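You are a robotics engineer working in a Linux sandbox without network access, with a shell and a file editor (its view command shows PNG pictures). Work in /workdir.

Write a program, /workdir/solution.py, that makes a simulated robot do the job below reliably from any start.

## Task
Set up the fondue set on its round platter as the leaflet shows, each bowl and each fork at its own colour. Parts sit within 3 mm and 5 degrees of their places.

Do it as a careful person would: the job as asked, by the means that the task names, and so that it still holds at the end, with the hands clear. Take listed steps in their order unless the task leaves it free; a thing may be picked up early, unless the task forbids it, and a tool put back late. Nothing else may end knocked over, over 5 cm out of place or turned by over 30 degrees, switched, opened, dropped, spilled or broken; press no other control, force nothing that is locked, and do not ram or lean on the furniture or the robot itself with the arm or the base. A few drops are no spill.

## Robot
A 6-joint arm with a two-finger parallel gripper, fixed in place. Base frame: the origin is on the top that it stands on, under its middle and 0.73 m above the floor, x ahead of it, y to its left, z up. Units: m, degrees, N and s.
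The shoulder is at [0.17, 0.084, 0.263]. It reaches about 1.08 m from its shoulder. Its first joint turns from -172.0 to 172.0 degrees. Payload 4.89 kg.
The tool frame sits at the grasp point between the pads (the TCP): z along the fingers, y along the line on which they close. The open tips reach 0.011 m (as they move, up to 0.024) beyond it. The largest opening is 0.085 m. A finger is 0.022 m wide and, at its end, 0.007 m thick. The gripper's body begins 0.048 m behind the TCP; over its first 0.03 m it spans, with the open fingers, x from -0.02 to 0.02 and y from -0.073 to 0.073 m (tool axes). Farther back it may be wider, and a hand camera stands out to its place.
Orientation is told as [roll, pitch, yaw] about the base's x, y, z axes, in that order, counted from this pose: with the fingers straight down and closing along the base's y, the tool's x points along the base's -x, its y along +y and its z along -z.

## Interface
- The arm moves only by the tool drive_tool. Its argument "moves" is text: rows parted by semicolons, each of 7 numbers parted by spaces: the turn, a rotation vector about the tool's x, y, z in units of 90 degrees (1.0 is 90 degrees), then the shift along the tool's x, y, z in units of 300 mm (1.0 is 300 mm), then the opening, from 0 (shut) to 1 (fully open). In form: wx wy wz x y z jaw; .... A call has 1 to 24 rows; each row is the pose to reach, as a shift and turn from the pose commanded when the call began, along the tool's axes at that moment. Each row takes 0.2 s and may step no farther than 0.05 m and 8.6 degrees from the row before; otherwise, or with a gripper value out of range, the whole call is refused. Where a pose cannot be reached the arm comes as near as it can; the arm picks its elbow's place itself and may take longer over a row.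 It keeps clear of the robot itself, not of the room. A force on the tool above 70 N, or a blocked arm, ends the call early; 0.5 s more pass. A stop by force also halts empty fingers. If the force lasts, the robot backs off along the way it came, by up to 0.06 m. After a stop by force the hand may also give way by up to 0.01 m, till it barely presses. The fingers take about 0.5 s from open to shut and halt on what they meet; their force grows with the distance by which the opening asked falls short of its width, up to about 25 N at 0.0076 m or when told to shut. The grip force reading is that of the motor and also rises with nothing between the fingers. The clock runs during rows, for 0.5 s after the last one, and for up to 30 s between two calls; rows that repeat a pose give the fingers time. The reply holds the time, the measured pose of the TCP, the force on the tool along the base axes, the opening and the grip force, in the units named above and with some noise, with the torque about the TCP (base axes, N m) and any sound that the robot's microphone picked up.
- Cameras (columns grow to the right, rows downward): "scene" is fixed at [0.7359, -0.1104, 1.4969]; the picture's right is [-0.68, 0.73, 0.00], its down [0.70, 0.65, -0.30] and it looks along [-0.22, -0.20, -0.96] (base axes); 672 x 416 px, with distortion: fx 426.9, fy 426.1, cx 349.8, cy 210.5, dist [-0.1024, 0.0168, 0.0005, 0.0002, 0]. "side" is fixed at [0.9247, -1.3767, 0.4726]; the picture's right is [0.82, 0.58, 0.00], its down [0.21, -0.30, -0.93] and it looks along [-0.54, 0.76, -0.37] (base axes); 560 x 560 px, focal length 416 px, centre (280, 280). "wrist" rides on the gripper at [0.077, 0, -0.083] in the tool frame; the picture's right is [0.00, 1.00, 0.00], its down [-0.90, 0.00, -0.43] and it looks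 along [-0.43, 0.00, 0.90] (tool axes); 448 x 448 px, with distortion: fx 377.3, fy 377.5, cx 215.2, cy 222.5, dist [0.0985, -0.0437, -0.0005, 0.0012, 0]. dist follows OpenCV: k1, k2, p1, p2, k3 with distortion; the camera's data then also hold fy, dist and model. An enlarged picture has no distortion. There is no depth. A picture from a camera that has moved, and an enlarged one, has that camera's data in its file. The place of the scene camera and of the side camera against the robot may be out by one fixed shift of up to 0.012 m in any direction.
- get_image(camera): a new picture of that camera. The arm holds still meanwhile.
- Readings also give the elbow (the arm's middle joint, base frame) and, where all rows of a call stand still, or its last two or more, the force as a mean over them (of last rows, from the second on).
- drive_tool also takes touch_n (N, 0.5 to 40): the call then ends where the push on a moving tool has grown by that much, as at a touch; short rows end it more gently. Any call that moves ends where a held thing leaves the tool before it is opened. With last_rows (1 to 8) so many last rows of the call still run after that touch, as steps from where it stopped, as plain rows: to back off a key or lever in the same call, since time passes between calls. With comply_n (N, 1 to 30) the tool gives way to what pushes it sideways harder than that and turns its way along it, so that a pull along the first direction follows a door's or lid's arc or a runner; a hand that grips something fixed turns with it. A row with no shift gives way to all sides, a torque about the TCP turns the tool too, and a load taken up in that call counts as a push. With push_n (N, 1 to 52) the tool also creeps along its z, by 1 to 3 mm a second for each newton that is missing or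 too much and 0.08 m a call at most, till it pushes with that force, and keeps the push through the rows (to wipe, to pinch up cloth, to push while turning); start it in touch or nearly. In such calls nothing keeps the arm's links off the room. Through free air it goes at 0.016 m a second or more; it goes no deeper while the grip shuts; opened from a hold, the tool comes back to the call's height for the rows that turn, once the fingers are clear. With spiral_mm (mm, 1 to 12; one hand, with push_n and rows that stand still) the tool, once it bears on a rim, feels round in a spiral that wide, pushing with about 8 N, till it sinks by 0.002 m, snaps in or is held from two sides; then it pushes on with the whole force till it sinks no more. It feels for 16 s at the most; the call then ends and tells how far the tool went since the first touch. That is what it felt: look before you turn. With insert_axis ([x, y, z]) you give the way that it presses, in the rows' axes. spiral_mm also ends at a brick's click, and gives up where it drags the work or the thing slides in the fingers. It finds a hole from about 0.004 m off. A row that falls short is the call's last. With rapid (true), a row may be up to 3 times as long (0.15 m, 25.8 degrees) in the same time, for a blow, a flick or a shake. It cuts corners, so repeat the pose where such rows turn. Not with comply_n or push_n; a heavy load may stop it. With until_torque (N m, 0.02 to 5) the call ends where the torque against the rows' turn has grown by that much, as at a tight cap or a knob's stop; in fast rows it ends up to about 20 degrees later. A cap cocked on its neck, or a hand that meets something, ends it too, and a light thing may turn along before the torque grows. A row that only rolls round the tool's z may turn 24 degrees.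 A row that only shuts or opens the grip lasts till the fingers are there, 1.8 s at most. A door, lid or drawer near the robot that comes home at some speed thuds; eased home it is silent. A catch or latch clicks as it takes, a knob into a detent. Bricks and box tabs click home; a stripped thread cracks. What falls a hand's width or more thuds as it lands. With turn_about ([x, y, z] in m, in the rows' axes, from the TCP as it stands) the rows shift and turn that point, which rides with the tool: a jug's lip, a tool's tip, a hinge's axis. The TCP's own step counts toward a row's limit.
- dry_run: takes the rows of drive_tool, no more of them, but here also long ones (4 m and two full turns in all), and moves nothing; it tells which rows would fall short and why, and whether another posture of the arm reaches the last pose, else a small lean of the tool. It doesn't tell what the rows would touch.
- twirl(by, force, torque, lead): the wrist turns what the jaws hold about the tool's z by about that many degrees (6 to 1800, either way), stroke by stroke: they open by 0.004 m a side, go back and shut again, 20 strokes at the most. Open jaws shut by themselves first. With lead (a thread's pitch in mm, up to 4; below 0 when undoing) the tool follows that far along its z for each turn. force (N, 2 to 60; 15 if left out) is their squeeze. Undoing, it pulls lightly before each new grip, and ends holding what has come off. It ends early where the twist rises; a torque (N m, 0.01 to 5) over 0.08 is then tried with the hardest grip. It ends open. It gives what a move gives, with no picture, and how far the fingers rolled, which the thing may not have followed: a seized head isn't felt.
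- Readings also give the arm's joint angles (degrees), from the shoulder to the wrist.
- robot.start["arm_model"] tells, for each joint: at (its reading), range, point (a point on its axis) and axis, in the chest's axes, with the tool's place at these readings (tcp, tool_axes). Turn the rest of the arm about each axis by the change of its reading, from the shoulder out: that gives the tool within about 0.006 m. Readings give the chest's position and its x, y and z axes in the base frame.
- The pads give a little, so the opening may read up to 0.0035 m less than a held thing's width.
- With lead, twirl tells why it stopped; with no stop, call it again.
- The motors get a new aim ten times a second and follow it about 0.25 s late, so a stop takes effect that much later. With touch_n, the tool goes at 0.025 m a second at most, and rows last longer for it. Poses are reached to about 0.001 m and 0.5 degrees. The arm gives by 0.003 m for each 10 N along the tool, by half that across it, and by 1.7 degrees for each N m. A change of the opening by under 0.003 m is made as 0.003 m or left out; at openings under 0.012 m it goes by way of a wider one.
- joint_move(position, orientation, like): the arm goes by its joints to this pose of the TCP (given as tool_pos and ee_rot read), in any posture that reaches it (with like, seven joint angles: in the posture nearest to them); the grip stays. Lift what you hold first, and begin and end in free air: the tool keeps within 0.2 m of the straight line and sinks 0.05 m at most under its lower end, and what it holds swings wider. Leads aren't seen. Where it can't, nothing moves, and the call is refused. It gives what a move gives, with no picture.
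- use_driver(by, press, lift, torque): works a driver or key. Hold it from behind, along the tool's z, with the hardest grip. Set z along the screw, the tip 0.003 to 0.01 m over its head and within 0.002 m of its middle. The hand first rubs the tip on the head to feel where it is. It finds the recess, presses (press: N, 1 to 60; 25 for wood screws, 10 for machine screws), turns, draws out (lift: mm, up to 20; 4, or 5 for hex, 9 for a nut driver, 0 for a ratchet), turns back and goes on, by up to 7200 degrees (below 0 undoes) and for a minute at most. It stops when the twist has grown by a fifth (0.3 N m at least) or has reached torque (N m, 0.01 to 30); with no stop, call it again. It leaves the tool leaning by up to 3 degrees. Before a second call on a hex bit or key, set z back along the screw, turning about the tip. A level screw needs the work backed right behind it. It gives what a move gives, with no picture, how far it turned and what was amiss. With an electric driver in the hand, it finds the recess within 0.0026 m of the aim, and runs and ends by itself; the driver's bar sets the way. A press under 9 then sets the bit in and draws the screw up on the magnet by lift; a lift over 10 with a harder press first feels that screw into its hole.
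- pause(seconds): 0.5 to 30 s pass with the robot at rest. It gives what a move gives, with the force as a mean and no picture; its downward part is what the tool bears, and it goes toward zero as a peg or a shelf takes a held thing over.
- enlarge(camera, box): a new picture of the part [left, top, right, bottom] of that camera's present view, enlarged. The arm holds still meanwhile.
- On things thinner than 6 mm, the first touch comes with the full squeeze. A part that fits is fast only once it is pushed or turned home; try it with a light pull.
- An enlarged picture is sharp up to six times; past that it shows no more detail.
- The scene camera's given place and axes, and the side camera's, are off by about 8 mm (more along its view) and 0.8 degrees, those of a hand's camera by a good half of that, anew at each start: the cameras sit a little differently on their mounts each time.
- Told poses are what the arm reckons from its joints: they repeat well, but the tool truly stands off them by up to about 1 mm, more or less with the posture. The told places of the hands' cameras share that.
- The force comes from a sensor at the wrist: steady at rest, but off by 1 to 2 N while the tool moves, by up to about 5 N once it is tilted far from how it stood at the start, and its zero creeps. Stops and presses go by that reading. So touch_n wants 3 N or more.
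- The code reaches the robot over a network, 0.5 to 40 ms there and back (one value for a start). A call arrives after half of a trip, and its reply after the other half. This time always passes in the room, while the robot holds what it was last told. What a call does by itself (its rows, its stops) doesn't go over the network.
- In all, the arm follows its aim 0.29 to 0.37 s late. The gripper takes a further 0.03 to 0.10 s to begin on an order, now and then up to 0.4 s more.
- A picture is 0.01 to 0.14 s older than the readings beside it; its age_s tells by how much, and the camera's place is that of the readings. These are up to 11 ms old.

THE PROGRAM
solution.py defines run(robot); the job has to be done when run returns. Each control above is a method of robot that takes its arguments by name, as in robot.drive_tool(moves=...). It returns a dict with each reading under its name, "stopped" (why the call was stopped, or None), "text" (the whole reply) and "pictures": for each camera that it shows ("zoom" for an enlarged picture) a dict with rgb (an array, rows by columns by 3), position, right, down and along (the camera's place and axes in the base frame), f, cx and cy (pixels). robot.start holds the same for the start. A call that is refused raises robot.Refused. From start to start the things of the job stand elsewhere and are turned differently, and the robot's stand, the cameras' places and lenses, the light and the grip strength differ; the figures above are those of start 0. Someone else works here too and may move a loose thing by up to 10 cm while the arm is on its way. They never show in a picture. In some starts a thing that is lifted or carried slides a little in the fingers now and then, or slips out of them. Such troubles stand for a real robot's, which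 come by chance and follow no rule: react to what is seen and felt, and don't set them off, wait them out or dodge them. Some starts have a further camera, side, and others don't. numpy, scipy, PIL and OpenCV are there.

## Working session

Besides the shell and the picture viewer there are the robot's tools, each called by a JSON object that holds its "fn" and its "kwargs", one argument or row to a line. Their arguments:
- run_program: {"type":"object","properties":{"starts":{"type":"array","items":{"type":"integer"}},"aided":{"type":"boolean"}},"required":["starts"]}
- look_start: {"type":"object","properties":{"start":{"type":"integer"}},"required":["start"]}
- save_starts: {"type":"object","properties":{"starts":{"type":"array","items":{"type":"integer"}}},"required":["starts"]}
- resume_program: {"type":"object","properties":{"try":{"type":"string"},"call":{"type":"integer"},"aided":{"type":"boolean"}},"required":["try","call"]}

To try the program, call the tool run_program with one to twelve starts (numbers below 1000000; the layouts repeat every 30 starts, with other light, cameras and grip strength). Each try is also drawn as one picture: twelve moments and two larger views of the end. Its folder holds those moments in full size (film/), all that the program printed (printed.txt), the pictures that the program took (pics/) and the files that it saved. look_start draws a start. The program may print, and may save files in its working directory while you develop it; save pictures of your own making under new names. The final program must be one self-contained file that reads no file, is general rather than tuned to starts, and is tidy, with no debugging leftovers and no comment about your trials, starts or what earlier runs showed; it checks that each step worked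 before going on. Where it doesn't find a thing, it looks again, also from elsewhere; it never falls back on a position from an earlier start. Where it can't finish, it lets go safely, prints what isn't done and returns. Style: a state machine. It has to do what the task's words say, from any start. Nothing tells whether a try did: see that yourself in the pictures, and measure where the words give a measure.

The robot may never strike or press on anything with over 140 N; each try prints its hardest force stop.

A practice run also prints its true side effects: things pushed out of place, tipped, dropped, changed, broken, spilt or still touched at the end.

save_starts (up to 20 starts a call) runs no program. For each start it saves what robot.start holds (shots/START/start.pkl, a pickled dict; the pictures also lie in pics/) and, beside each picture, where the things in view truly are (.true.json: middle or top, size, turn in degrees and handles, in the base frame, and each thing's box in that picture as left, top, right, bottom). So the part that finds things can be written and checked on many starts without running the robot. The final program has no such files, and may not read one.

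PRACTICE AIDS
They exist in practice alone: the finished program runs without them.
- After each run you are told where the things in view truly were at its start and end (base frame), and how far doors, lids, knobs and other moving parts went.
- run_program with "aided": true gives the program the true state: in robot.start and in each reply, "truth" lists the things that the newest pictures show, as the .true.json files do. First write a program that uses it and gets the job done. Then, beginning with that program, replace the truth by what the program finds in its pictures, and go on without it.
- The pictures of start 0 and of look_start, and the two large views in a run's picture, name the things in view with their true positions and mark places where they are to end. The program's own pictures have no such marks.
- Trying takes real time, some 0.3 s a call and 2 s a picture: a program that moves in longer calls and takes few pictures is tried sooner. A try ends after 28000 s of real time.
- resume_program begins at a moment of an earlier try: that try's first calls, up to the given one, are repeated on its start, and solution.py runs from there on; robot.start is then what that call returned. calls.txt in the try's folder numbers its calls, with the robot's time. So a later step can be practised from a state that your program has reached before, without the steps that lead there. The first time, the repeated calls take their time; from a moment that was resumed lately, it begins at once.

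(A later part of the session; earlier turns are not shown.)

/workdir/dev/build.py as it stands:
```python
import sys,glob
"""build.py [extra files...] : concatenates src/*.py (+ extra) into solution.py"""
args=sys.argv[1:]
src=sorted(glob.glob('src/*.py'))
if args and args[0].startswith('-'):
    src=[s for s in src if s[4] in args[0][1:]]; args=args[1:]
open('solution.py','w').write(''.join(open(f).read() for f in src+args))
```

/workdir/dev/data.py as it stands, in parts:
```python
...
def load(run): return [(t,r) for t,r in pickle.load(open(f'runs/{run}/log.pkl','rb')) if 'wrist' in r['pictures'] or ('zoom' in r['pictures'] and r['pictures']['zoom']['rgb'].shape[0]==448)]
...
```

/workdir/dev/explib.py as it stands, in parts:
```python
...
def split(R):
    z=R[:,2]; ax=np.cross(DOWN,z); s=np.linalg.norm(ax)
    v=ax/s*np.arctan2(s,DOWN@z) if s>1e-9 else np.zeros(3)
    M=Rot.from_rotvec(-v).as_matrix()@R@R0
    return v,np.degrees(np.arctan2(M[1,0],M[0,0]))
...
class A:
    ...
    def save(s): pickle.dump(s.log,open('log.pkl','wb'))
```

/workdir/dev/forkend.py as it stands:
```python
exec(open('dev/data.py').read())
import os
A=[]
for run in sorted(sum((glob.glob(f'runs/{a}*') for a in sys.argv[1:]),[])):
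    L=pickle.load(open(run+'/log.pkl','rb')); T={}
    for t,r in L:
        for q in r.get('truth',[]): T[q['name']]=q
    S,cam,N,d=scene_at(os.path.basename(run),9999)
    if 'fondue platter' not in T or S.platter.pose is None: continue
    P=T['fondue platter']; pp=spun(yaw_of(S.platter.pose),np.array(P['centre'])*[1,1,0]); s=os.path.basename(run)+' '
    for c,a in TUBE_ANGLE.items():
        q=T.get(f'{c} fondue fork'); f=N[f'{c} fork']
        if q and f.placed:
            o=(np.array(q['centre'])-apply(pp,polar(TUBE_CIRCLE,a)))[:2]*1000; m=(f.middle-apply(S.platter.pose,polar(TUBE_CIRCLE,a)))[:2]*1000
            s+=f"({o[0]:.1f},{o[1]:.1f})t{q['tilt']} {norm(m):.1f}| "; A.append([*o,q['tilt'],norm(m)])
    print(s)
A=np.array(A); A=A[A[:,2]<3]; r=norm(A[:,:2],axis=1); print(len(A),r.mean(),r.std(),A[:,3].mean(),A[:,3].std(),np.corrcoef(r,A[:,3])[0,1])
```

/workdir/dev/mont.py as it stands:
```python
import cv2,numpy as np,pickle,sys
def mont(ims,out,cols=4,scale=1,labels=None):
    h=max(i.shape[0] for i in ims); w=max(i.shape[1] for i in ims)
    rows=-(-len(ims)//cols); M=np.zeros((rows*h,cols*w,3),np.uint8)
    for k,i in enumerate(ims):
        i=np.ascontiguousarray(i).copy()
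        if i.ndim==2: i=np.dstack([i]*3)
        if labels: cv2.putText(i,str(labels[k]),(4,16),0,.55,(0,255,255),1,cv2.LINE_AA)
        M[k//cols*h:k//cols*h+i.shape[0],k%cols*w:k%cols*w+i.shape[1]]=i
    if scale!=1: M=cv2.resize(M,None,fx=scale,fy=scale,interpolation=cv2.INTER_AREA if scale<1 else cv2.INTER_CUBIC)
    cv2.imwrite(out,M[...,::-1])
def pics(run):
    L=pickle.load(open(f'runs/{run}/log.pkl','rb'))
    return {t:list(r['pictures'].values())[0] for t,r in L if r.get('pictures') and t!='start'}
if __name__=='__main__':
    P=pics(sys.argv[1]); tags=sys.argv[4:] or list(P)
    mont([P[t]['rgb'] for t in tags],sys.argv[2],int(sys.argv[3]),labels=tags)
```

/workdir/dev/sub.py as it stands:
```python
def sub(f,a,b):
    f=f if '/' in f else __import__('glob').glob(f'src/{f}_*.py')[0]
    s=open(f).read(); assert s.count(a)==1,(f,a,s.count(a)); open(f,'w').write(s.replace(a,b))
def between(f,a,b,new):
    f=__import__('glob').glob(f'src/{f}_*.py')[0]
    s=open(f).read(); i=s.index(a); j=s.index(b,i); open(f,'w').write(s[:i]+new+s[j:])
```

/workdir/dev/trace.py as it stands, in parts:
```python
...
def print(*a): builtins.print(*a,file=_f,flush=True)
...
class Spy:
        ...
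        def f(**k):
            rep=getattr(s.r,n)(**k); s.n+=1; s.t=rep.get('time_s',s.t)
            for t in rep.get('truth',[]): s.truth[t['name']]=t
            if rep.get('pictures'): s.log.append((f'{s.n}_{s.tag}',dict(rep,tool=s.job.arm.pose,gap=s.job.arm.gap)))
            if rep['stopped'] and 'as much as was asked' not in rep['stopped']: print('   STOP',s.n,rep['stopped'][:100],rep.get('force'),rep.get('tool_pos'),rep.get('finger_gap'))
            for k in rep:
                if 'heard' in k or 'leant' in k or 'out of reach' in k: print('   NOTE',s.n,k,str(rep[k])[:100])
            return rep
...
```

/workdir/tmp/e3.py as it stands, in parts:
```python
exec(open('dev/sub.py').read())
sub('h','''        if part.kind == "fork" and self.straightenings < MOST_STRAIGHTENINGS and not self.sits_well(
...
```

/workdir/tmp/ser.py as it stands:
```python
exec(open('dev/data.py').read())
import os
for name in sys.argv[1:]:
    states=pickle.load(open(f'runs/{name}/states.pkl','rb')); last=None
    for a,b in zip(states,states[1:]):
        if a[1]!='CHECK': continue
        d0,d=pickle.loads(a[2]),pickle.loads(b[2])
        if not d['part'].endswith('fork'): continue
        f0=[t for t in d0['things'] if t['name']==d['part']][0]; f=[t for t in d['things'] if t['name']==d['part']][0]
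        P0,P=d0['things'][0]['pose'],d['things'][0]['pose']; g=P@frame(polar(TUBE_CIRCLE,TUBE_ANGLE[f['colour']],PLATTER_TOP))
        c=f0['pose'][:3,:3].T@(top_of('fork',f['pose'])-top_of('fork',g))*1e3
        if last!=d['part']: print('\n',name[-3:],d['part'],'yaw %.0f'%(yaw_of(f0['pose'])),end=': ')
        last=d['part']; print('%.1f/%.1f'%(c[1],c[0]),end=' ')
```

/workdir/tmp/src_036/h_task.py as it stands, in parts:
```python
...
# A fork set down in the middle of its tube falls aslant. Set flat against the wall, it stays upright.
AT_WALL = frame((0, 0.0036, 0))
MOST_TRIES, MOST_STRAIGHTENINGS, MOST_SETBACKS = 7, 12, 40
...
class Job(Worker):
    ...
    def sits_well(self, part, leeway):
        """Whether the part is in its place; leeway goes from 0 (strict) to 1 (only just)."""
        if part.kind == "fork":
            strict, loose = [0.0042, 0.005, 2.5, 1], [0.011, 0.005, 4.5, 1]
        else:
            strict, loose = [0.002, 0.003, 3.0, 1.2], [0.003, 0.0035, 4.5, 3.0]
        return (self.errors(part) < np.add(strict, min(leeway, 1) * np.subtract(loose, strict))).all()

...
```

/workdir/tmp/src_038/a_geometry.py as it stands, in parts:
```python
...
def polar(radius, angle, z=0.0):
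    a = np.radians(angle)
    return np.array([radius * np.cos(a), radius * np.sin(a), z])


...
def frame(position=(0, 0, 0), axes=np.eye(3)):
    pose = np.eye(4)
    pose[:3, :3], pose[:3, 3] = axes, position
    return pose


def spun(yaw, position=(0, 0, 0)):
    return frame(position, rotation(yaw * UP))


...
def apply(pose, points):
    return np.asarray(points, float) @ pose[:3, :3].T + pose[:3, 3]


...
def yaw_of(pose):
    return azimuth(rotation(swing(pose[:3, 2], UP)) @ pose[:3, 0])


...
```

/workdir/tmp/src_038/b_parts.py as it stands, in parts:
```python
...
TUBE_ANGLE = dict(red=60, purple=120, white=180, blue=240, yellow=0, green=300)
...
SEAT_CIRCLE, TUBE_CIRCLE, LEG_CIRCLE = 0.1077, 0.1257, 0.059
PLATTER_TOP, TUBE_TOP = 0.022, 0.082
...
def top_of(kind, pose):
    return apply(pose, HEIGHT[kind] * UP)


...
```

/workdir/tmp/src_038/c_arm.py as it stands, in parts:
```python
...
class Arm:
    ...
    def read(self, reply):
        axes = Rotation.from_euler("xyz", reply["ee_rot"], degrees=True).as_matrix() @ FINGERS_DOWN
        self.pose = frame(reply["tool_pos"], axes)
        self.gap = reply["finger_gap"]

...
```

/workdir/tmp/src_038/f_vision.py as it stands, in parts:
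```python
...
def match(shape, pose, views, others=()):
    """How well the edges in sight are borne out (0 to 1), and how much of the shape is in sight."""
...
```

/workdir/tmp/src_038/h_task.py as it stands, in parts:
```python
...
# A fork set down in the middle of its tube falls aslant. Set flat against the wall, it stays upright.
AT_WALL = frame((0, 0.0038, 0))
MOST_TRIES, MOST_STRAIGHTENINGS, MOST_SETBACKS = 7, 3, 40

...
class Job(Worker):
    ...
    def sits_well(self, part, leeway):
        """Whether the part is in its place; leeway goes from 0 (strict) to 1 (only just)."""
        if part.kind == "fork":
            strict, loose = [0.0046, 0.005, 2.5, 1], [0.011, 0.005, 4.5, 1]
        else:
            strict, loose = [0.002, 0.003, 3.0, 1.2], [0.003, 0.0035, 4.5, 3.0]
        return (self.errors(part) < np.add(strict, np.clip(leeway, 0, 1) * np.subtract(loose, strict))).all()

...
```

```bash
cd /workdir; python3 dev/build.py; python3 tmp/ser.py $(cd runs; ls -d 038_start1*) 2>&1 | awk 'NF>6' | cut -c1-200; python3 dev/forkend.py 038 | tail -16 | cut -c1-200; grep -H "^[A-Z_]*: \|STOP\|NOTE\|Giving" runs/038_start*/trace.txt | sed 's/runs.038_start//;s/.trace.txt//' | cut -c1-190
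```

```text
 158 red fork yaw 92: -16.5/-0.3 4.5/-0.7 
 158 green fork yaw 92: -16.6/0.1 4.2/-0.5 
 159 green fork yaw -85: -16.4/0.1 4.5/0.1 
 160 blue fork yaw 93: 4.6/-0.3 4.3/-0.3 
 160 yellow fork yaw -87: -16.0/-0.4 5.6/2.8 4.1/0.6 
 160 red fork yaw -87: 10.6/-0.7 9.9/0.9 10.2/-0.7 17.2/-0.7 4.5/-0.7 
 161 red fork yaw 90: 4.5/-0.9 3.2/-0.4 
 161 purple fork yaw -91: -16.5/0.2 8.6/2.0 8.2/-3.4 5.0/1.3 
 162 green fork yaw -92: 5.5/0.1 4.0/0.4 
 162 white fork yaw -91: 4.6/-0.1 3.7/-0.1 
 162 blue fork yaw -91: 4.6/-0.8 3.7/-0.3 
 163 green fork yaw -93: 4.8/0.2 4.4/0.2 
 163 blue fork yaw -93: 9.4/0.3 4.7/0.3 5.3/-0.1 5.1/0.2 4.6/0.1 3.8/0.3 
 164 green fork yaw -91: 11.5/0.4 4.5/0.7 
 164 blue fork yaw -90: 10.2/0.1 4.4/0.4 
 165 yellow fork yaw 91: -16.6/1.0 3.6/0.1 
 166 green fork yaw -85: -16.6/-0.5 3.6/0.1 
 167 blue fork yaw -87: -16.9/0.7 4.8/0.5 4.1/0.1 
 167 yellow fork yaw -87: -16.6/0.4 4.2/0.4 
 168 white fork yaw -90: 4.7/-0.1 3.2/0.2 
 168 yellow fork yaw -90: 4.8/-0.0 9.8/0.2 4.2/0.1 
 169 purple fork yaw -88: -16.8/-0.3 4.5/-0.0 
038_start158 (-3.8,-0.5)t1 2.6| (2.1,-0.4)t1 2.6| (2.8,-0.5)t1 2.4| (1.9,0.4)t1 2.4| (-3.3,-0.1)t1 3.5| 
038_start159 (-2.9,0.2)t1 2.8| (1.7,0.2)t1 2.2| (1.9,-0.2)t0 2.0| (3.3,0.8)t1 2.5| (3.2,-0.4)t1 4.4| 
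038_start160 (2.7,0.3)t1 2.7| (2.2,-0.4)t1 2.9| (-3.7,-1.3)t1 2.9| (2.8,0.4)t1 2.9| (2.2,-0.8)t0 1.2| 
038_start161 (-2.7,1.1)t1 2.2| (2.2,-0.3)t1 2.6| (1.7,-0.1)t0 2.2| (2.8,0.3)t1 2.8| (2.6,0.2)t0 2.0| 
038_start162 (-2.8,1.3)t0 2.3| (1.3,-0.3)t1 2.5| (1.8,-0.3)t1 2.4| (2.7,0.3)t1 2.3| (2.5,0.0)t1 4.2| 
038_start163 (-2.5,0.7)t1 2.0| (1.4,-0.5)t0 2.1| (2.5,-0.7)t1 2.2| (2.6,0.5)t1 2.7| (3.1,-0.2)t1 3.9| 
038_start164 (2.3,0.2)t0 2.6| (0.1,-0.3)t0 1.4| (2.7,-1.2)t1 2.6| (2.9,-0.7)t0 2.4| (2.6,-0.9)t1 1.9| 
038_start165 (1.9,-0.1)t0 2.4| (2.0,-0.3)t1 2.5| (2.1,-0.9)t0 2.0| (-2.0,0.3)t1 2.9| (2.2,-0.6)t0 1.3| 
038_start166 (2.7,1.3)t1 3.1| (1.6,0.3)t1 2.7| (2.3,-0.3)t1 2.6| (-2.6,0.7)t1 2.9| (2.7,0.4)t0 1.6| 
038_start167 (2.8,0.5)t1 2.3| (-1.1,-0.4)t0 1.9| (3.2,0.5)t1 2.6| (3.1,0.4)t1 2.6| (2.3,-0.0)t0 0.7| 
038_start168 (2.2,0.7)t1 2.7| (1.4,-0.3)t1 2.4| (2.8,0.3)t1 2.7| (2.6,0.3)t1 2.6| (2.5,0.6)t1 3.8| 
038_start169 (2.7,0.4)t1 2.8| (3.3,-0.4)t1 3.0| (-1.7,-1.4)t0 2.5| (3.7,0.4)t1 2.7| (3.0,-1.0)t1 3.5| 
60 2.516246382697468 0.6630019976238295 2.536168132948437 0.6476669862520709 0.40401587415931345
158:STRAIGHTEN: there is no free way
160:APPROACH: the blue bowl is not where it was seen
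166:STRAIGHTEN: there is no free way
168:   STOP 105 stopped in row 5: the held thing left the tool; the commanded pose is now the measured one [-0.6, -0.5, -0.4] [0.4053, -0.2628, 0.0908] 0.0
168:LIFT: stopped in row 5: the held thing left the tool; the commanded pose is now the measured one
168:   STOP 341 stopped in row 5: the held thing left the tool; the commanded pose is now the measured one [0.5, 0.1, 1.2] [0.4697, -0.9175, 0.0926] 0.0
168:LIFT: stopped in row 5: the held thing left the tool; the commanded pose is now the measured one
169:APPROACH: the blue bowl is not where it was seen
169:   STOP 161 stopped in row 5: the held thing left the tool; the commanded pose is now the measured one [-0.2, -0.7, -0.6] [0.494, -0.1846, 0.0866] 0.0
169:LIFT: stopped in row 5: the held thing left the tool; the commanded pose is now the measured one
```

```bash
cd /workdir; cat dev/forkend.py; cat dev/endtruth.py | head -30
```

```text
exec(open('dev/data.py').read())
import os
A=[]
for run in sorted(sum((glob.glob(f'runs/{a}*') for a in sys.argv[1:]),[])):
    L=pickle.load(open(run+'/log.pkl','rb')); T={}
    for t,r in L:
        for q in r.get('truth',[]): T[q['name']]=q
    S,cam,N,d=scene_at(os.path.basename(run),9999)
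    if 'fondue platter' not in T or S.platter.pose is None: continue
    P=T['fondue platter']; pp=spun(yaw_of(S.platter.pose),np.array(P['centre'])*[1,1,0]); s=os.path.basename(run)+' '
    for c,a in TUBE_ANGLE.items():
        q=T.get(f'{c} fondue fork'); f=N[f'{c} fork']
        if q and f.placed:
            o=(np.array(q['centre'])-apply(pp,polar(TUBE_CIRCLE,a)))[:2]*1000; m=(f.middle-apply(S.platter.pose,polar(TUBE_CIRCLE,a)))[:2]*1000
            s+=f"({o[0]:.1f},{o[1]:.1f})t{q['tilt']} {norm(m):.1f}| "; A.append([*o,q['tilt'],norm(m)])
    print(s)
A=np.array(A); A=A[A[:,2]<3]; r=norm(A[:,:2],axis=1); print(len(A),r.mean(),r.std(),A[:,3].mean(),A[:,3].std(),np.corrcoef(r,A[:,3])[0,1])
exec(open('dev/data.py').read())
import os
for run in sorted(glob.glob(f'runs/{sys.argv[1]}*')):
    L=pickle.load(open(run+'/log.pkl','rb')); T={}
    for t,r in L:
        for q in r.get('truth',[]): T[q['name']]=q
    P=T['fondue platter']; pp=spun(P['yaw'],np.array(P['centre'])*[1,1,0]); s=os.path.basename(run)+' '
    for c,a in TUBE_ANGLE.items():
        q=T.get(f'{c} fondue fork')
        if q: s+=f"{norm((np.array(q['centre'])-apply(pp,polar(TUBE_CIRCLE,a)))[:2])*1000:.1f}/t{q['tilt']} "
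    s+=' | bowls '
    for c,a in SEAT_ANGLE.items():
        q=T.get(f'{c} sauce bowl')
        if q: s+=f"{norm((np.array(q['centre'])-apply(pp,polar(SEAT_CIRCLE,a)))[:2])*1000:.1f} "
    s+=' | '
    for k in NAMES:
        q=T.get(NAMES[k])
        if q and k!='platter':
            c=np.array(q['centre'])-polar(.048*(k=='pot'),q['yaw'])
            s+=f"{k} {norm((c-pp[:3,3])[:2])*1000:.1f} y{wrap(q['yaw']-P['yaw']+30*(k=='pot'),SYMMETRY[k] or 1):.0f} "
    print(s)
print(q)
```

```bash
cd /workdir; cat > tmp/reg.py <<'E'
exec(open('dev/data.py').read())
import os
A=[]
for run in sorted(sum((glob.glob(f'runs/{a}_*') for a in sys.argv[1:]),[])):
    L=pickle.load(open(run+'/log.pkl','rb')); T={}
    for t,r in L:
        for q in r.get('truth',[]): T[q['name']]=q
    del L
    states=pickle.load(open(run+'/states.pkl','rb')); last={}; yaws=[]
    for a,b in zip(states,states[1:]):
        if a[1]!='CHECK': continue
        d0,d=pickle.loads(a[2]),pickle.loads(b[2])
        if not d['part'].endswith('fork') or d['job']['spot'] is not None: continue
        f0=[t for t in d0['things'] if t['name']==d['part']][0]; f=[t for t in d['things'] if t['name']==d['part']][0]
        P=d['things'][0]['pose']; yaws.append(yaw_of(P)); g=P@frame(polar(TUBE_CIRCLE,TUBE_ANGLE[f['colour']],PLATTER_TOP))
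        last[f['colour']]=(f0['pose'][:3,:3],f0['pose'][:3,:3].T@(top_of('fork',f['pose'])-top_of('fork',g))*1e3)
    if not yaws: continue
    pp=spun(np.median(yaws),np.array(T['fondue platter']['centre'])*[1,1,0])
    for c,(R,cap) in last.items():
        q=T.get(f'{c} fondue fork')
        if q and q['tilt']<3:
            o=R.T@((np.array(q['centre'])-apply(pp,polar(TUBE_CIRCLE,TUBE_ANGLE[c])))*1e3); A.append([cap[1],cap[0],o[1],o[0]])
A=np.array(A); np.save('tmp/reg.npy',A)
for lo,hi in [(-3,2),(2,3),(3,3.4),(3.4,3.8),(3.8,4.2),(4.2,4.5),(4.5,4.9),(4.9,7)]:
    B=A[(A[:,0]>=lo)&(A[:,0]<hi)]
    if len(B): print(lo,hi,len(B),'cap %.2f mid %.2f +- %.2f sd %.2f | lat sd %.2f'%(B[:,0].mean(),B[:,2].mean(),B[:,2].std()/np.sqrt(len(B)),B[:,2].std(),B[:,3].std()))
E
python3 tmp/reg.py 031 036 038
```

```text
-3 2 7 cap 1.30 mid 1.40 +- 0.28 sd 0.74 | lat sd 0.65
2 3 19 cap 2.68 mid 1.95 +- 0.11 sd 0.47 | lat sd 0.67
3 3.4 29 cap 3.27 mid 2.19 +- 0.12 sd 0.65 | lat sd 0.50
3.4 3.8 46 cap 3.61 mid 2.53 +- 0.08 sd 0.54 | lat sd 0.42
3.8 4.2 34 cap 4.00 mid 2.77 +- 0.07 sd 0.43 | lat sd 0.50
4.2 4.5 26 cap 4.36 mid 3.03 +- 0.08 sd 0.43 | lat sd 0.50
4.5 4.9 14 cap 4.59 mid 3.06 +- 0.10 sd 0.37 | lat sd 0.39
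4.9 7 2 cap 6.34 mid 3.90 +- 0.27 sd 0.38 | lat sd 0.31
```

```bash
cd /workdir; python3 - <<'E'
exec(open('dev/sub.py').read())
sub('h','AT_WALL = frame((0, 0.0038, 0))','AT_WALL = frame((0, 0.0036, 0))')
sub('h','MOST_SETBACKS = 7, 3, 40','MOST_SETBACKS = 7, 4, 40')
sub('h','strict, loose = [0.0046, 0.005, 2.5, 1]','strict, loose = [0.0042, 0.005, 2.5, 1]')
E
python3 - <<'E'
import glob,re,collections
n=0;C=collections.Counter()
for f in sorted(glob.glob('/workdir/runs/0[23]*/trace.txt')):
    L=open(f).read().split('\n')
    if not any('FIND_RACK' in l for l in L[:3]): continue
    n+=1
    for i,l in enumerate(L):
        if re.match(r'[A-Z_]+: .*(left the tool|has left the fingers)',l):
            m=re.match(r'\s*\d+ (\w+)\s+cpu\s*[\d.]+ ([a-z ]+?) \[',L[i+1])
            if m:
                C[m.group(1),m.group(2).split()[-1]]+=1
                if 'fork' in m.group(2): print(f.split('/')[3],L[i-1][:150].replace('; the commanded pose is now the measured one',''),'|',m.group(1),'| END:',[l for l in L if 'Not done' in l or 'set up' in l][-1:][0][:60])
print(n,sorted(C.items()))
E
grep -h "left the tool\|left the fingers" runs/033_*/printed.txt | cut -c1-60
```

```text
025_start117    NOTE 452 heard thud | CARRY | END: Not done: the yellow fork is not in its place
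88 [(('CARRY', 'bowl'), 3), (('CARRY', 'burner'), 1), (('CARRY', 'fork'), 1), (('CARRY', 'pot'), 1), (('CARRY', 'ring'), 1), (('CARRY', 'stand'), 2), (('CARRY', 'top'), 1), (('LIFT', 'bowl'), 7), (('LIFT', 'burner'), 2), (('LIFT', 'pot'), 1), (('LIFT', 'ring'), 2), (('LIFT', 'top'), 2)]
LIFT: stopped in row 5: the held thing left the tool; the co
LIFT: stopped in row 5: the held thing left the tool; the co
LIFT: stopped in row 5: the held thing left the tool; the co
LIFT: stopped in row 5: the held thing left the tool; the co
CARRY: the stand has left the fingers
CARRY: stopped in row 6: the held thing left the tool; the c
LIFT: stopped in row 5: the held thing left the tool; the co
LIFT: stopped in row 5: the held thing left the tool; the co
LIFT: stopped in row 5: the held thing left the tool; the co
```

```bash
cd /workdir; python3 - <<'E'
import glob,re,collections
for f in sorted(glob.glob('/workdir/runs/0[23]*/trace.txt')):
    L=open(f).read().split('\n')
    if not any('FIND_RACK' in l for l in L[:3]): continue
    for i,l in enumerate(L):
        if re.match(r'CARRY: .*(left the tool|has left the fingers)',l):
            m=re.match(r'\s*(\d+) (\w+)\s+cpu\s*[\d.]+ ([a-z ]+?) \[',L[i+1])
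            st=[x for x in L[max(i-3,0):i] if 'STOP' in x]
            print(f.split('/')[3],m.group(1),m.group(3),st[-1].split('one')[-1] if st else '','| END:',([l for l in L if 'Not done' in l or 'set up' in l] or [''])[-1][:50])
E
grep -l "CARRY: .*left" runs/033_*/printed.txt
```

```text
022_start68 174 white bowl  [0.0, -0.7, 1.0] [0.4699, -0.3213, 0.1295] 0.0 | END: The fondue set is set up.
023_start74 253 stand  | END: Not done: the stand is not in its place; the pot i
023_start77 423 pot  [0.1, -0.3, 0.7] [0.2245, -0.5584, 0.2082] 0.0 | END: The fondue set is set up.
024_start84 108 blue bowl  [-1.0, 0.8, 0.1] [0.5326, -0.1455, 0.1109] 0.0 | END: Not done: the stand is not in its place; the pot i
024_start84 270 stand  [0.3, -0.1, -0.5] [0.491, -0.555, 0.1829] 0.0 | END: Not done: the stand is not in its place; the pot i
025_start117 449 yellow fork  [1.0, 0.4, 0.0] [0.4278, -0.207, 0.323] 0.0 | END: Not done: the yellow fork is not in its place
031_start130 400 ring  [0.1, -0.9, -0.4] [0.3913, -0.7583, 0.1725] 0.0 | END: The fondue set is set up.
036_start151 188 red bowl  [0.9, -0.1, 1.0] [0.4201, -0.2372, 0.1132] 0.0 | END: The fondue set is set up.
036_start154 67 top  [-0.3, -0.1, 0.0] [0.3138, -0.4462, 0.1529] 0.0 | END: The fondue set is set up.
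036_start155 67 burner  [0.4, 0.4, -0.1] [0.4682, -0.3855, 0.1455] 0.0 | END: Not done: the purple bowl is not in its place
runs/033_start138/printed.txt
runs/033_start139/printed.txt
```

View /workdir/runs/038_start169/film.png

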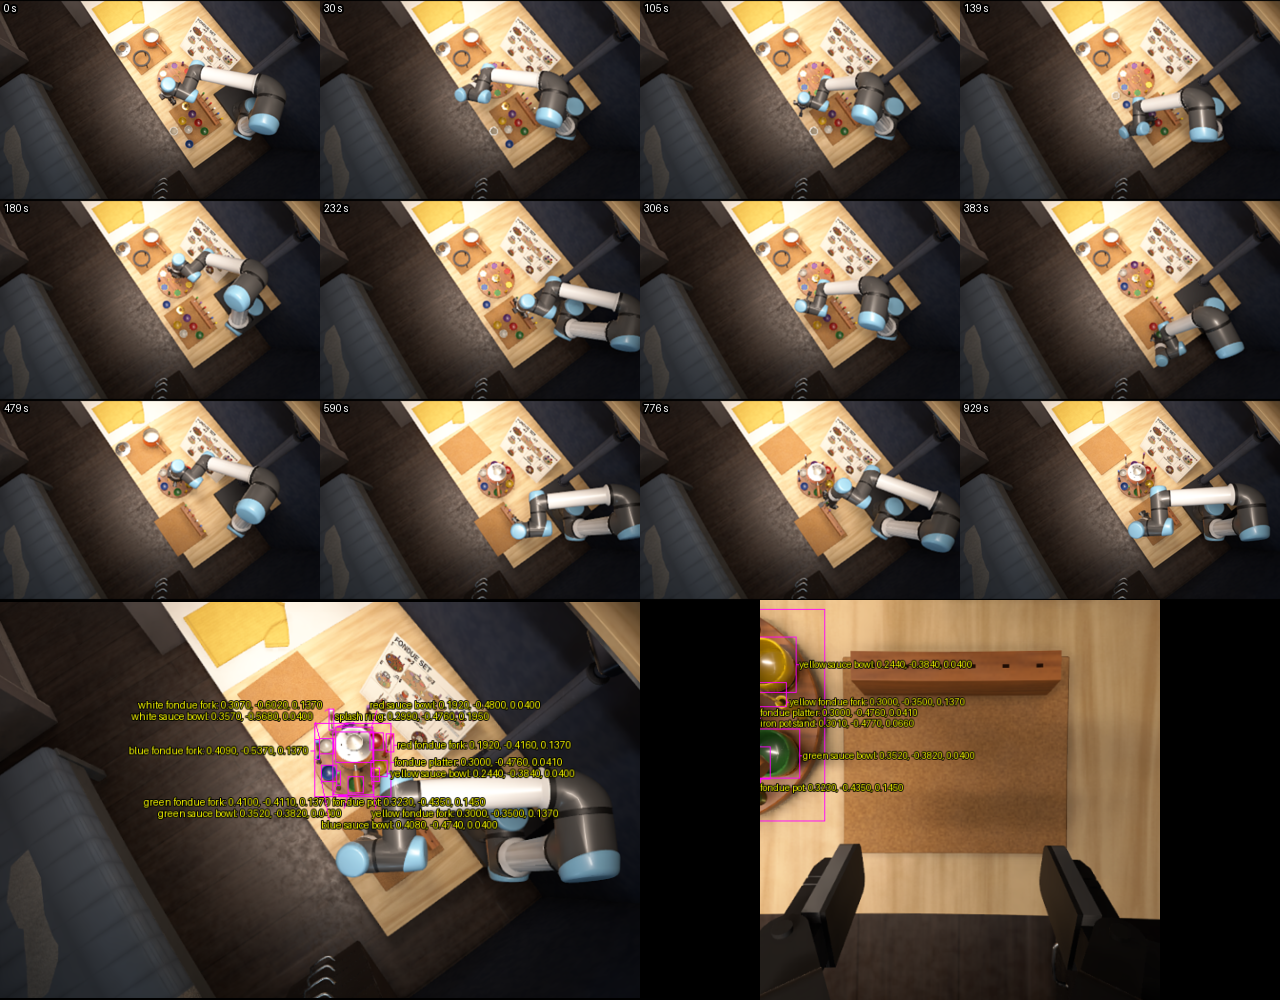

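```bash
cd /workdir; for r in 023_start74 024_start84; do grep -n -B4 -A14 "^CARRY: .*left" runs/$r/trace.txt | tail -22 | cut -c1-170; echo; done; tail -5 runs/024_start84/trace.txt | cut -c1-150
```

```text
86- 240 CHOOSE    cpu 0.5 stand [ 423.3 -733.8    8.2] t0.0 gap 52.4 [vs truth [-1.7  1.2  0.2] y-0.2 t0]
87- 240 APPROACH  cpu 0.9 stand [ 423.7 -734.3    8.2] t0.0 gap 34.4 [vs truth [-1.3  0.7  0.2] y-0.2 t0] lean [-0. -0.] yaw -45
88- 247 GRASP     cpu 0.3 stand [ 423.7 -734.2    8.2] t0.0 gap 14.9 [vs truth [-1.3  0.8  0.2] y-0.3 t0]
89- 251 LIFT      cpu 1.2 stand [ 432.8 -736.8   50.7] t9.6 gap 16.8 [vs truth [-12.  -13.9  22.1] y-6.9 t23]
90:CARRY: the stand has left the fingers
91- 253 CARRY     cpu 1.2 stand [ 432.7 -736.8   50.7] t9.6 gap 10.0 [vs truth [  16.  -284.9  -29.9] y-53.9 t86] lean [3. 9.] yaw -41
92- 255 RECOVER   cpu 0.0 stand [ 311.4 -488.9   22. ] t0.0 gap 33.5 [vs truth [-95.6 -46.9 -13. ] y-40.8 t79]
93- 259 SURVEY    cpu 1.6 doubt: top, white bowl, blue bowl, stand
94- 263 SURVEY    cpu 2.2 doubt: top, white bowl, blue bowl, stand
95- 267 SURVEY    cpu 1.8 doubt: top, blue bowl, stand
96- 271 SURVEY    cpu 0.0 doubt: blue bowl, stand
97- 271 SURVEY    cpu 1.7 doubt: blue bowl, stand
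98- 275 SURVEY    cpu 1.5 doubt: blue bowl, stand
99- 279 SURVEY    cpu 0.0 doubt: stand
100- 279 SURVEY    cpu 5.2 doubt: stand
101- 284 SURVEY    cpu 4.6 doubt: stand
102- 288 SURVEY    cpu 4.4 doubt: stand
103- 293 SURVEY    cpu 2.1 doubt: stand
104- 297 SURVEY    cpu 2.6 doubt: stand

52- 141 CHECK     cpu 0.1 white bowl [ 306.  -566.9   22.7] t0.0 gap 70.6 [vs truth [0.  1.1 0.7] y0.0 t0] err [0.1 0.8 0.  0. ] placed True
53- 142 CHOOSE    cpu 1.0 yellow bowl [ 492.8 -187.7    8.1] t0.0 gap 70.6 [vs truth [-0.2  0.3  0.1] y0.0 t0]
--
98- 257 APPROACH  cpu 1.0 stand [ 383.4 -757.7    8.7] t0.0 gap 33.8 [vs truth [0.4 1.3 0.7] y-0.2 t0] lean [ 0. -0.] yaw -46
99- 264 GRASP     cpu 0.3 stand [ 383.4 -757.7    8.7] t0.0 gap 14.8 [vs truth [ 0.4 -0.7  0.7] y0.8 t0]
100- 268 LIFT      cpu 0.2 stand [ 382.9 -755.3   53.5] t0.7 gap 14.8 [vs truth [-0.7  1.4  0.5] y-1.4 t0]
101-   STOP 272 stopped in row 6: the held thing left the tool; the commanded pose is now the measured one [0.3, -0.1, -0.5] [0.491, -0.555, 0.1829] 0.0
102:CARRY: stopped in row 6: the held thing left the tool; the commanded pose is now the measured one
103- 270 CARRY     cpu 0.3 stand [ 382.9 -755.3   53.5] t0.7 gap 0.0 [vs truth [ -96.7 -121.6   49.5] y10.6 t176] lean [-0. -0.] yaw -45
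104- 272 RECOVER   cpu 0.0 stand [ 449.5 -595.8    3. ] t0.0 gap 33.8 [vs truth [-30.5  38.2  -1. ] y12.0 t176]
105- 276 SURVEY    cpu 0.5 doubt: 
106- 280 SURVEY    cpu 0.0 doubt: 
107- 280 CHOOSE    cpu 0.5 stand [ 473.2 -589.1   -2.6] t17.8 gap 33.8 [vs truth [-12.5  32.7  -8.7] y15.0 t176]
108-APPROACH: the stand is not where it was seen
109- 280 APPROACH  cpu 0.4 stand [ 473.2 -589.1   -2.6] t17.8 gap 33.8 [vs truth [-12.5  32.7  -8.7] y15.0 t176] lean [5. 9.] yaw -31
110- 284 RECOVER   cpu 0.0 stand [ 473.2 -589.1   -2.6] t17.8 gap 33.8 [vs truth [-12.5  32.7  -8.7] y15.0 t176]
111- 288 SURVEY    cpu 0.8 doubt: stand
112- 292 SURVEY    cpu 2.7 doubt: stand
113- 296 SURVEY    cpu 2.5 doubt: stand
114- 300 SURVEY    cpu 5.2 doubt: stand
115- 305 SURVEY    cpu 2.6 doubt: stand
116- 309 SURVEY    cpu 2.9 doubt: stand

Giving up: the stand could not be set in its place
 532 CHOOSE    cpu 0.0 
 532 RETURN_RACK cpu 0.2 rack [ 200. -141.    0.] yaw -2.7 pulled -0.002
Not done: the stand is not in its place; the pot is not in its place; the ring is not in its place; the red fork is not in its place; the purple fork 
 543 FINISH    cpu 0.0 
```

```bash
cd /workdir; cat src/a_geometry.py; sed -n 60,150p src/c_arm.py
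```

```text
"""Sets up the fondue set on its platter, in the leaflet's order, guided by the wrist camera.

Poses are 4 x 4 matrices in the base frame; lengths are in metres and angles in degrees.
A part's own frame has its origin in the middle of its foot and z along its axis.
"""
import enum
import functools
import itertools

import cv2
import numpy as np
from scipy.optimize import linear_sum_assignment
from scipy.spatial.transform import Rotation


# ------------------------------------------------------------------ geometry

UP = np.array([0.0, 0.0, 1.0])
FINGERS_DOWN = np.diag([-1.0, 1.0, -1.0])
norm = np.linalg.norm


def unit(v):
    return np.asarray(v, float) / norm(v)


def wrap(angle, period=360.0):
    return (angle + period / 2) % period - period / 2


def polar(radius, angle, z=0.0):
    a = np.radians(angle)
    return np.array([radius * np.cos(a), radius * np.sin(a), z])


def azimuth(v):
    return np.degrees(np.arctan2(v[1], v[0]))


def rotation(vector):
    """Rotation matrix of a rotation vector given in degrees."""
    return cv2.Rodrigues(np.radians(np.asarray(vector, float)))[0]


def rotation_vector(matrix):
    return Rotation.from_matrix(matrix).as_rotvec(degrees=True)


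def frame(position=(0, 0, 0), axes=np.eye(3)):
    pose = np.eye(4)
    pose[:3, :3], pose[:3, 3] = axes, position
    return pose


def spun(yaw, position=(0, 0, 0)):
    return frame(position, rotation(yaw * UP))


def inverse(pose):
    return frame(-pose[:3, :3].T @ pose[:3, 3], pose[:3, :3].T)


def apply(pose, points):
    return np.asarray(points, float) @ pose[:3, :3].T + pose[:3, 3]


def shifted(pose, shift):
    return frame(pose[:3, 3] + shift, pose[:3, :3])


def swing(start, end):
    """Rotation vector of the shortest turn from one direction to another."""
    axis = np.cross(start, end)
    if norm(axis) < 1e-9:
        return np.zeros(3) if np.dot(start, end) > 0 else np.array([180.0, 0, 0])
    return unit(axis) * np.degrees(np.arctan2(norm(axis), np.dot(start, end)))


def tilt_of(pose):
    return norm(swing(UP, pose[:3, 2]))


def yaw_of(pose):
    return azimuth(rotation(swing(pose[:3, 2], UP)) @ pose[:3, 0])


def hand_pose(position, yaw, pitch=0.0, roll=0.0):
    """Fingers down, turned by yaw, then pitched about the closing line and rolled."""
    axes = rotation(yaw * UP) @ FINGERS_DOWN @ rotation([0, pitch, 0]) @ rotation([roll, 0, 0])
    return frame(position, axes)


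def circle(radius, count, centre=(0, 0, 0), start=0.0):
    a = start + np.arange(count) * 2 * np.pi / count
    return np.stack([radius * np.cos(a), radius * np.sin(a), 0 * a], 1) + centre


def line_distance(points, start, end):
    line = end - start
    along = np.clip((points - start) @ line / (line @ line + 1e-12), 0, 1)
    return norm(points - start - along[:, None] * line, axis=1)


def box_distance(points, low, high):
    """Signed distances (points by boxes) to boxes that lie along the axes."""
    outside = np.maximum(low - points[:, None], points[:, None] - high)
    return norm(np.maximum(outside, 0), axis=2) + np.minimum(outside.max(2), 0)
    """Signed distances from points, given in a part's frame, to that part."""
    nearest = []
    for start, end, radius in solids:
        length = norm(end - start)
        along = (points - start) @ (end - start) / length
        across = norm(points - start - np.outer(along / length, end - start), axis=1)
        outside = np.stack([across - radius, np.maximum(-along, along - length)], 1)
        nearest.append(norm(np.maximum(outside, 0), axis=1) + np.minimum(outside.max(1), 0))
    return np.min(nearest, 0)


class Space:
    """Tells how much room the arm, the hand and a held part have among the obstacles."""

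    def __init__(self, balls):
        self.points, self.radii = balls[:, :3], balls[:, 3]

    def arm_room(self, pose):
        found = posture(pose)
        if found is None:
            return -1.0
        room = 1.0
        for (start, end), radius in zip(found[1], LINK_RADII):
            low = min(start[2], end[2])
            near = self.points[:, 2] > low - radius - 0.05
            gaps = line_distance(self.points[near], start, end) - self.radii[near]
            room = min(room, gaps.min(initial=low - TRAY_TOP) - radius - ARM_MARGIN)
        return room

    def hand_room(self, pose, gap):
        low, high = hand_boxes(gap)
        local = apply(inverse(pose), self.points)
        local[:, 1] = abs(local[:, 1])
        near = (abs(local - [0.02, 0, -0.06]) < [0.14, 0.13, 0.14]).all(1)
        gaps = box_distance(local[near], low, high).min(1) - self.radii[near]
        rise = pose[2, :3] * [1, -np.sign(pose[2, 1]), 1]
        lowest = pose[2, 3] + (np.where(rise > 0, low, high) @ rise).min()
        return gaps.min(initial=lowest + 0.005)

    def load_room(self, pose, kind):
        local = apply(inverse(pose), self.points)
        near = norm(local, axis=1) < 0.3
        gaps = load_distance(SOLIDS[kind], local[near]) - self.radii[near]
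        balls = OUTLINES[kind]
        return gaps.min(initial=(apply(pose, balls[:, :3])[:, 2] - balls[:, 3]).min() - TRAY_TOP)

    def room(self, poses, gap, load=None, give_up=-0.02):
        """The least room along the poses; load is (kind, the part's pose in the tool frame)."""
        least = 1.0
        for pose in poses:
            least = min(least, self.arm_room(pose))
            if least > give_up:
                least = min(least, self.hand_room(pose, gap))
            if least > give_up and load:
                least = min(least, self.load_room(pose @ load[1], load[0]))
            if least <= give_up:
                break
        return least


def lean_and_yaw(pose):
    """Splits the tool's orientation; the yaw is unwound as the last joint has to turn."""
    lean = swing(-UP, pose[:3, 2])
    yaw = azimuth(rotation(-lean) @ -pose[:3, 0])
    wrist = pose[:3, 3] - 0.242 * pose[:3, 2] - SHOULDER
    found = posture(pose)
    natural = found[0][0] - found[0][5] if found else azimuth(wrist) - 15
    return lean, natural + wrap(yaw - natural)


def between(start, end, step=0.045, turn=8.0):
    """Poses along the straight way from one pose (left out) to another."""
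    (lean0, yaw0), (lean1, yaw1) = lean_and_yaw(start), lean_and_yaw(end)
    shift = end[:3, 3] - start[:3, 3]
    count = int(max(norm(shift) / step, (abs(yaw1 - yaw0) + norm(lean1 - lean0)) / turn) + 0.999)
    return [frame(start[:3, 3] + f * shift,
                  rotation(lean0 + f * (lean1 - lean0)) @ rotation((yaw0 + f * (yaw1 - yaw0)) * UP) @ FINGERS_DOWN)
            for f in np.linspace(0, 1, max(count, 1) + 1)[1:]]


def along_way(corners, step=0.045, turn=8.0):
    return [pose for start, end in zip(corners, corners[1:]) for pose in between(start, end, step, turn)]


def detours(start, end):
    """Corners to put between two poses, from the shortest way to ever wider ones."""
    def at_height(pose, z):
        return shifted(pose, max(z - pose[2, 3], 0) * UP)

    yield []
    low, middle = min(start[2, 3], end[2, 3]), (start[:3, 3] + end[:3, 3]) / 2
```

```bash
cd /workdir; sed -n 75,267p src/f_vision.py
```

```text
        """Where the rays through the pixels meet a level plane."""
        rays = np.c_[pixels, np.ones(len(pixels))] @ np.linalg.inv(self.matrix).T @ self.pose[:3, :3].T
        return self.pose[:3, 3] + rays * ((height - self.pose[2, 3]) / np.minimum(rays[:, 2:], -1e-3))

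    def scale(self, point):
        """Pixels to the metre at a point."""
        return self.matrix[0, 0] / norm(point - self.pose[:3, 3])

    @staticmethod
    def sample(image, pixels):
        flat = np.ascontiguousarray(pixels.reshape(len(pixels), -1, 2), np.float32)
        return cv2.remap(image, flat, None, cv2.INTER_LINEAR).reshape(pixels.shape[:-1] + image.shape[2:])

    def sight(self, points, others=()):
        """The points' pixels, and which of them neither the fingers nor other things hide."""
        pixels, eye = self.project(points), self.pose[:3, 3]
        seen = self.sample(self.free, pixels) == 255
        middle = points.mean(0)
        size = norm(points - middle, axis=1).max()
        for kind, place in others:
            if seen.any() and line_distance(place[None, :3, 3], eye, middle)[0] < size + EXTENT[kind]:
                back = inverse(place)
                seen &= ~hidden(SOLIDS[kind], apply(back, eye), apply(back, points))
        return pixels, seen

    def edges(self, shape, pose, others=()):
        """The shape's edge points that are in sight, with their pixels and normals, and their share."""
        eye = self.pose[:3, 3]
        points, directions, shown = shape.edges(apply(inverse(pose), eye))
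        points, directions = apply(pose, points[shown]), directions[shown] @ pose[:3, :3].T
        pixels, seen = self.sight(points, others)
        run = self.project(points + 1e-4 * directions / norm(directions, axis=1)[:, None]) - pixels
        normals = run[:, ::-1] * [1, -1] / (norm(run, axis=1)[:, None] + 1e-12)
        return points[seen], pixels[seen], normals[seen], seen.mean()

    def across(self, pixels, normals, offsets):
        """Steepness across each edge at the offsets, and how clearly an edge runs that way there."""
        xx, xy, yy = np.moveaxis(self.sample(self.tensor, pixels[:, None] + offsets[:, None] * normals[:, None]), 2, 0)
        nx, ny = normals[:, :1], normals[:, 1:]
        power, total = np.maximum(xx * nx * nx + 2 * xy * nx * ny + yy * ny * ny, 0), xx + yy + 1e-6
        return np.sqrt(power), (power / total) ** 6 * total / (total + EDGE_CONTRAST ** 2)

    def colour(self, name):
        if name not in self.maps:
            balanced = (cv2.blur(self.rgb, (3, 3)) * self.camera.balance / 255).astype(np.float32)
            hue, saturation, value = cv2.split(cv2.cvtColor(balanced, cv2.COLOR_RGB2HSV))
            start, end, least, most, darkest, brightest = COLOURS[name]
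            inside = ((hue - start) % 360 <= end - start) & (least <= saturation) & (saturation <= most)
            inside &= (darkest <= value) & (value <= brightest)
            is_plain = (self.free > 0) & (inside | (value > 0.06))
            self.maps[name] = np.where(is_plain, 255 * inside, 90).astype(np.uint8)
        return self.maps[name]

    def edge_map(self, sector, slack):
        """How clearly an edge faces one of twelve ways, within so many pixels of each pixel."""
        if (sector, slack) not in self.maps:
            xx, xy, yy = np.moveaxis(self.tensor, 2, 0)
            nx, ny, _ = polar(1, 15 * sector)
            total = xx + yy + 1e-6
            facing = (xx * nx * nx + 2 * xy * nx * ny + yy * ny * ny) / total
            clear = facing ** 8 * total / (total + 2 * EDGE_CONTRAST ** 2)
            near = cv2.dilate(clear.astype(np.float32), np.ones((2 * slack + 1,) * 2))
            near = 0.7 * cv2.blur(near, (2 * slack + 1,) * 2) + 0.3 * near
            self.maps[sector, slack] = np.where(self.free, 255 * near, 80).astype(np.uint8)
        return self.maps[sector, slack]


def hidden(solids, eye, points):
    """Which points one of the cylinders hides from the eye."""
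    blocked = np.zeros(len(points), bool)
    for start, end, radius in solids:
        length, axis = norm(end - start), unit(end - start)
        rays, offset = points - eye, eye - start
        rise = rays @ axis + 1e-12
        ends = np.sort([-(offset @ axis) / rise, (length - offset @ axis) / rise], 0).clip(0, 0.99)
        flat, base = rays - np.outer(rise, axis), offset - (offset @ axis) * axis
        share = np.clip(-(flat @ base) / ((flat * flat).sum(1) + 1e-12), *ends)
        blocked |= (ends[1] > ends[0]) & (norm(base + share[:, None] * flat, axis=1) < radius + 0.001)
    return blocked


def match(shape, pose, views, others=()):
    """How well the edges in sight are borne out (0 to 1), and how much of the shape is in sight."""
    clear, share = [np.zeros(0)], 0.0
    for view in views:
        _, pixels, normals, seen = view.edges(shape, pose, others)
        share = max(share, seen)
        if len(pixels):
            slack = max(0.6, 0.0004 * view.scale(pose[:3, 3]))
            clear.append(view.across(pixels, normals, np.array([-slack, 0, slack]))[1].max(1))
    clear = np.concatenate(clear)
    return clear.sum() / (len(clear) + 3), share


def edge_gaps(view, shape, pose, reach, others):
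    """Edge points, how far the picture's edges lie from them, their weights and their sensitivity."""
    points, pixels, normals, _ = view.edges(shape, pose, others)
    if not len(points):
        return np.zeros((0, 3)), np.zeros(0), np.zeros(0), np.zeros((0, 3))
    scale = view.scale(points.mean(0))
    width = max(reach * scale, 0.9)
    step = max(0.5, width / 6)
    offsets = step * np.arange(-np.ceil(2.2 * width / step), np.ceil(2.2 * width / step) + 1)
    steep, clear = view.across(pixels, normals, offsets)
    window = np.exp(-0.5 * (offsets / width) ** 2)
    if reach > 0.001:
        pull = clear ** 2 * window
        gaps, weights = pull @ offsets / (pull.sum(1) + 1e-6), pull.max(1)
    else:
        peaks = (steep[:, 1:-1] >= steep[:, :-2]) & (steep[:, 1:-1] > steep[:, 2:])
        merit = peaks * (clear * np.sqrt(steep) * window)[:, 1:-1]
        row, best = np.arange(len(points)), merit.argmax(1) + 1
        before, at, after = steep[row, best - 1], steep[row, best], steep[row, best + 1]
        summit = 0.5 * (before - after) / np.minimum(before - 2 * at + after, -1e-6)
        gaps = offsets[best] + step * np.clip(summit, -1, 1)
        weights = (merit.max(1) > 0) * clear[row, best] / (1 + (gaps / width) ** 2) ** 2
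    local = apply(inverse(view.pose), points)
    slope = np.c_[normals, -(normals * local[:, :2]).sum(1) / local[:, 2]] * (view.matrix[0, 0] / local[:, 2:])
    return points, gaps, weights / (0.5 + 0.0008 * scale) ** 2, slope @ view.pose[:3, :3].T


def nudged(change):
    return frame(change[:3], rotation(np.degrees(change[3:])))


def fit(shape, pose, views, spread, reach=0.004, others=(), about=None, camera=None):
    """Moves the shape onto the pictures' edges.

    spread tells how far it may be off: three shifts and three turns, in the frame about.
    With a camera, the camera's place on its mount is fitted too.
    """
    about = frame(pose[:3, 3]) if about is None else about
    pivot = about[:3, 3]
    basis = np.kron(np.eye(2), about[:3, :3]) * np.r_[spread[:3], np.radians(spread[3:])]
    mount = np.r_[[0.006] * 3, np.radians([0.6] * 3)] * (camera is not None)
    start, amount = shifted(pose, -pivot), np.zeros(12)
    if camera:
        amount[6:] = camera.error / mount
    stages = [r for r in (0.012, 0.008, 0.005, 0.0035, 0.0025, 0.0017, 0.0012) if r <= reach]
    for stage in sorted(stages * 2, reverse=True) + [0.001, 0.0007, 0.0005, 0.0005]:
        normal, side = np.eye(12), -amount
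        for view in views:
            points, gaps, weights, slope = edge_gaps(view, shape, pose, stage, others)
            eye, arms = view.pose, points - pivot - basis[:3] @ amount[:6]
            rows = np.c_[np.c_[slope, np.cross(arms, slope)] @ basis,
                         -np.c_[slope @ eye[:3, :3], np.cross(points - eye[:3, 3], slope) @ eye[:3, :3]] * mount]
            normal += rows.T @ (rows * weights[:, None])
            side = side + rows.T @ (gaps * weights) * (1.6 if stage > 0.001 else 1.0)
        amount += np.linalg.solve(normal, side)
        pose = shifted(nudged(basis @ amount[:6]) @ start, pivot)
        if camera:
            camera.error = mount * amount[6:]
    return pose


def colour_share(shape, own_colour, pose, views, others=()):
    """How many of the shape's patches in sight have their colour (0 to 1)."""
    shares = [0.5]
    for view in views:
        for colour, points in shape.patches:
            pixels, seen = view.sight(apply(pose, points), others)
            shares += list(view.sample(view.colour(colour or own_colour), pixels)[seen] / 255)
    return np.mean(shares)


def sweep(shape, own_colour, guesses, views, span, step):
    """Slides each guessed pose over a square of the table; returns the best places, best first."""
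    count = 2 * int(span / step) + 1
    grid = np.array([[step, 0, -step * (count // 2)], [0, step, -step * (count // 2)], [0, 0, 0]])
    found = []
    for guess, view in itertools.product(guesses, views):
        eye = view.pose
        points, directions, shown = shape.edges(apply(inverse(guess), eye[:3, 3]))
        chosen = np.flatnonzero(shown)[::int(shown.sum() / 60) + 1]
        points, directions = apply(guess, points[chosen]), directions[chosen] @ guess[:3, :3].T
        run = view.project(points + 1e-4 * directions) - view.project(points)
        sectors = np.round(np.degrees(np.arctan2(-run[:, 0], run[:, 1])) / 15).astype(int) % 12
        slack = int(np.clip(0.8 * step * view.scale(guess[:3, 3]), 1, 6))
        edges = [(view.edge_map(sector, slack), point) for sector, point in zip(sectors, points)]
        colours = [(view.colour(colour or own_colour), point) for colour, points in shape.patches
                   for point in apply(guess, points)]
        lens, score = view.matrix @ eye[:3, :3].T, 1.0
        for layers, floor in ((edges, 0.0), (colours, 0.3)):
            total = np.zeros((count, count), np.float32)
            for image, point in layers:
                total += cv2.warpPerspective(image, lens @ (grid + np.outer(point - eye[:3, 3], UP)), (count, count),
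                                             borderValue=50, flags=cv2.INTER_NEAREST | cv2.WARP_INVERSE_MAP)
            score = score * (floor + (1 - floor) * total / (255 * len(layers) + 1))
        for _ in range(4):
            row, column = np.unravel_index(score.argmax(), score.shape)
            found.append((score[row, column], shifted(guess, grid @ [column, row, 1])))
            cv2.circle(score, (int(column), int(row)), 5, 0, -1)
    return [pose for _, pose in sorted(found, key=lambda entry: -entry[0])]
```

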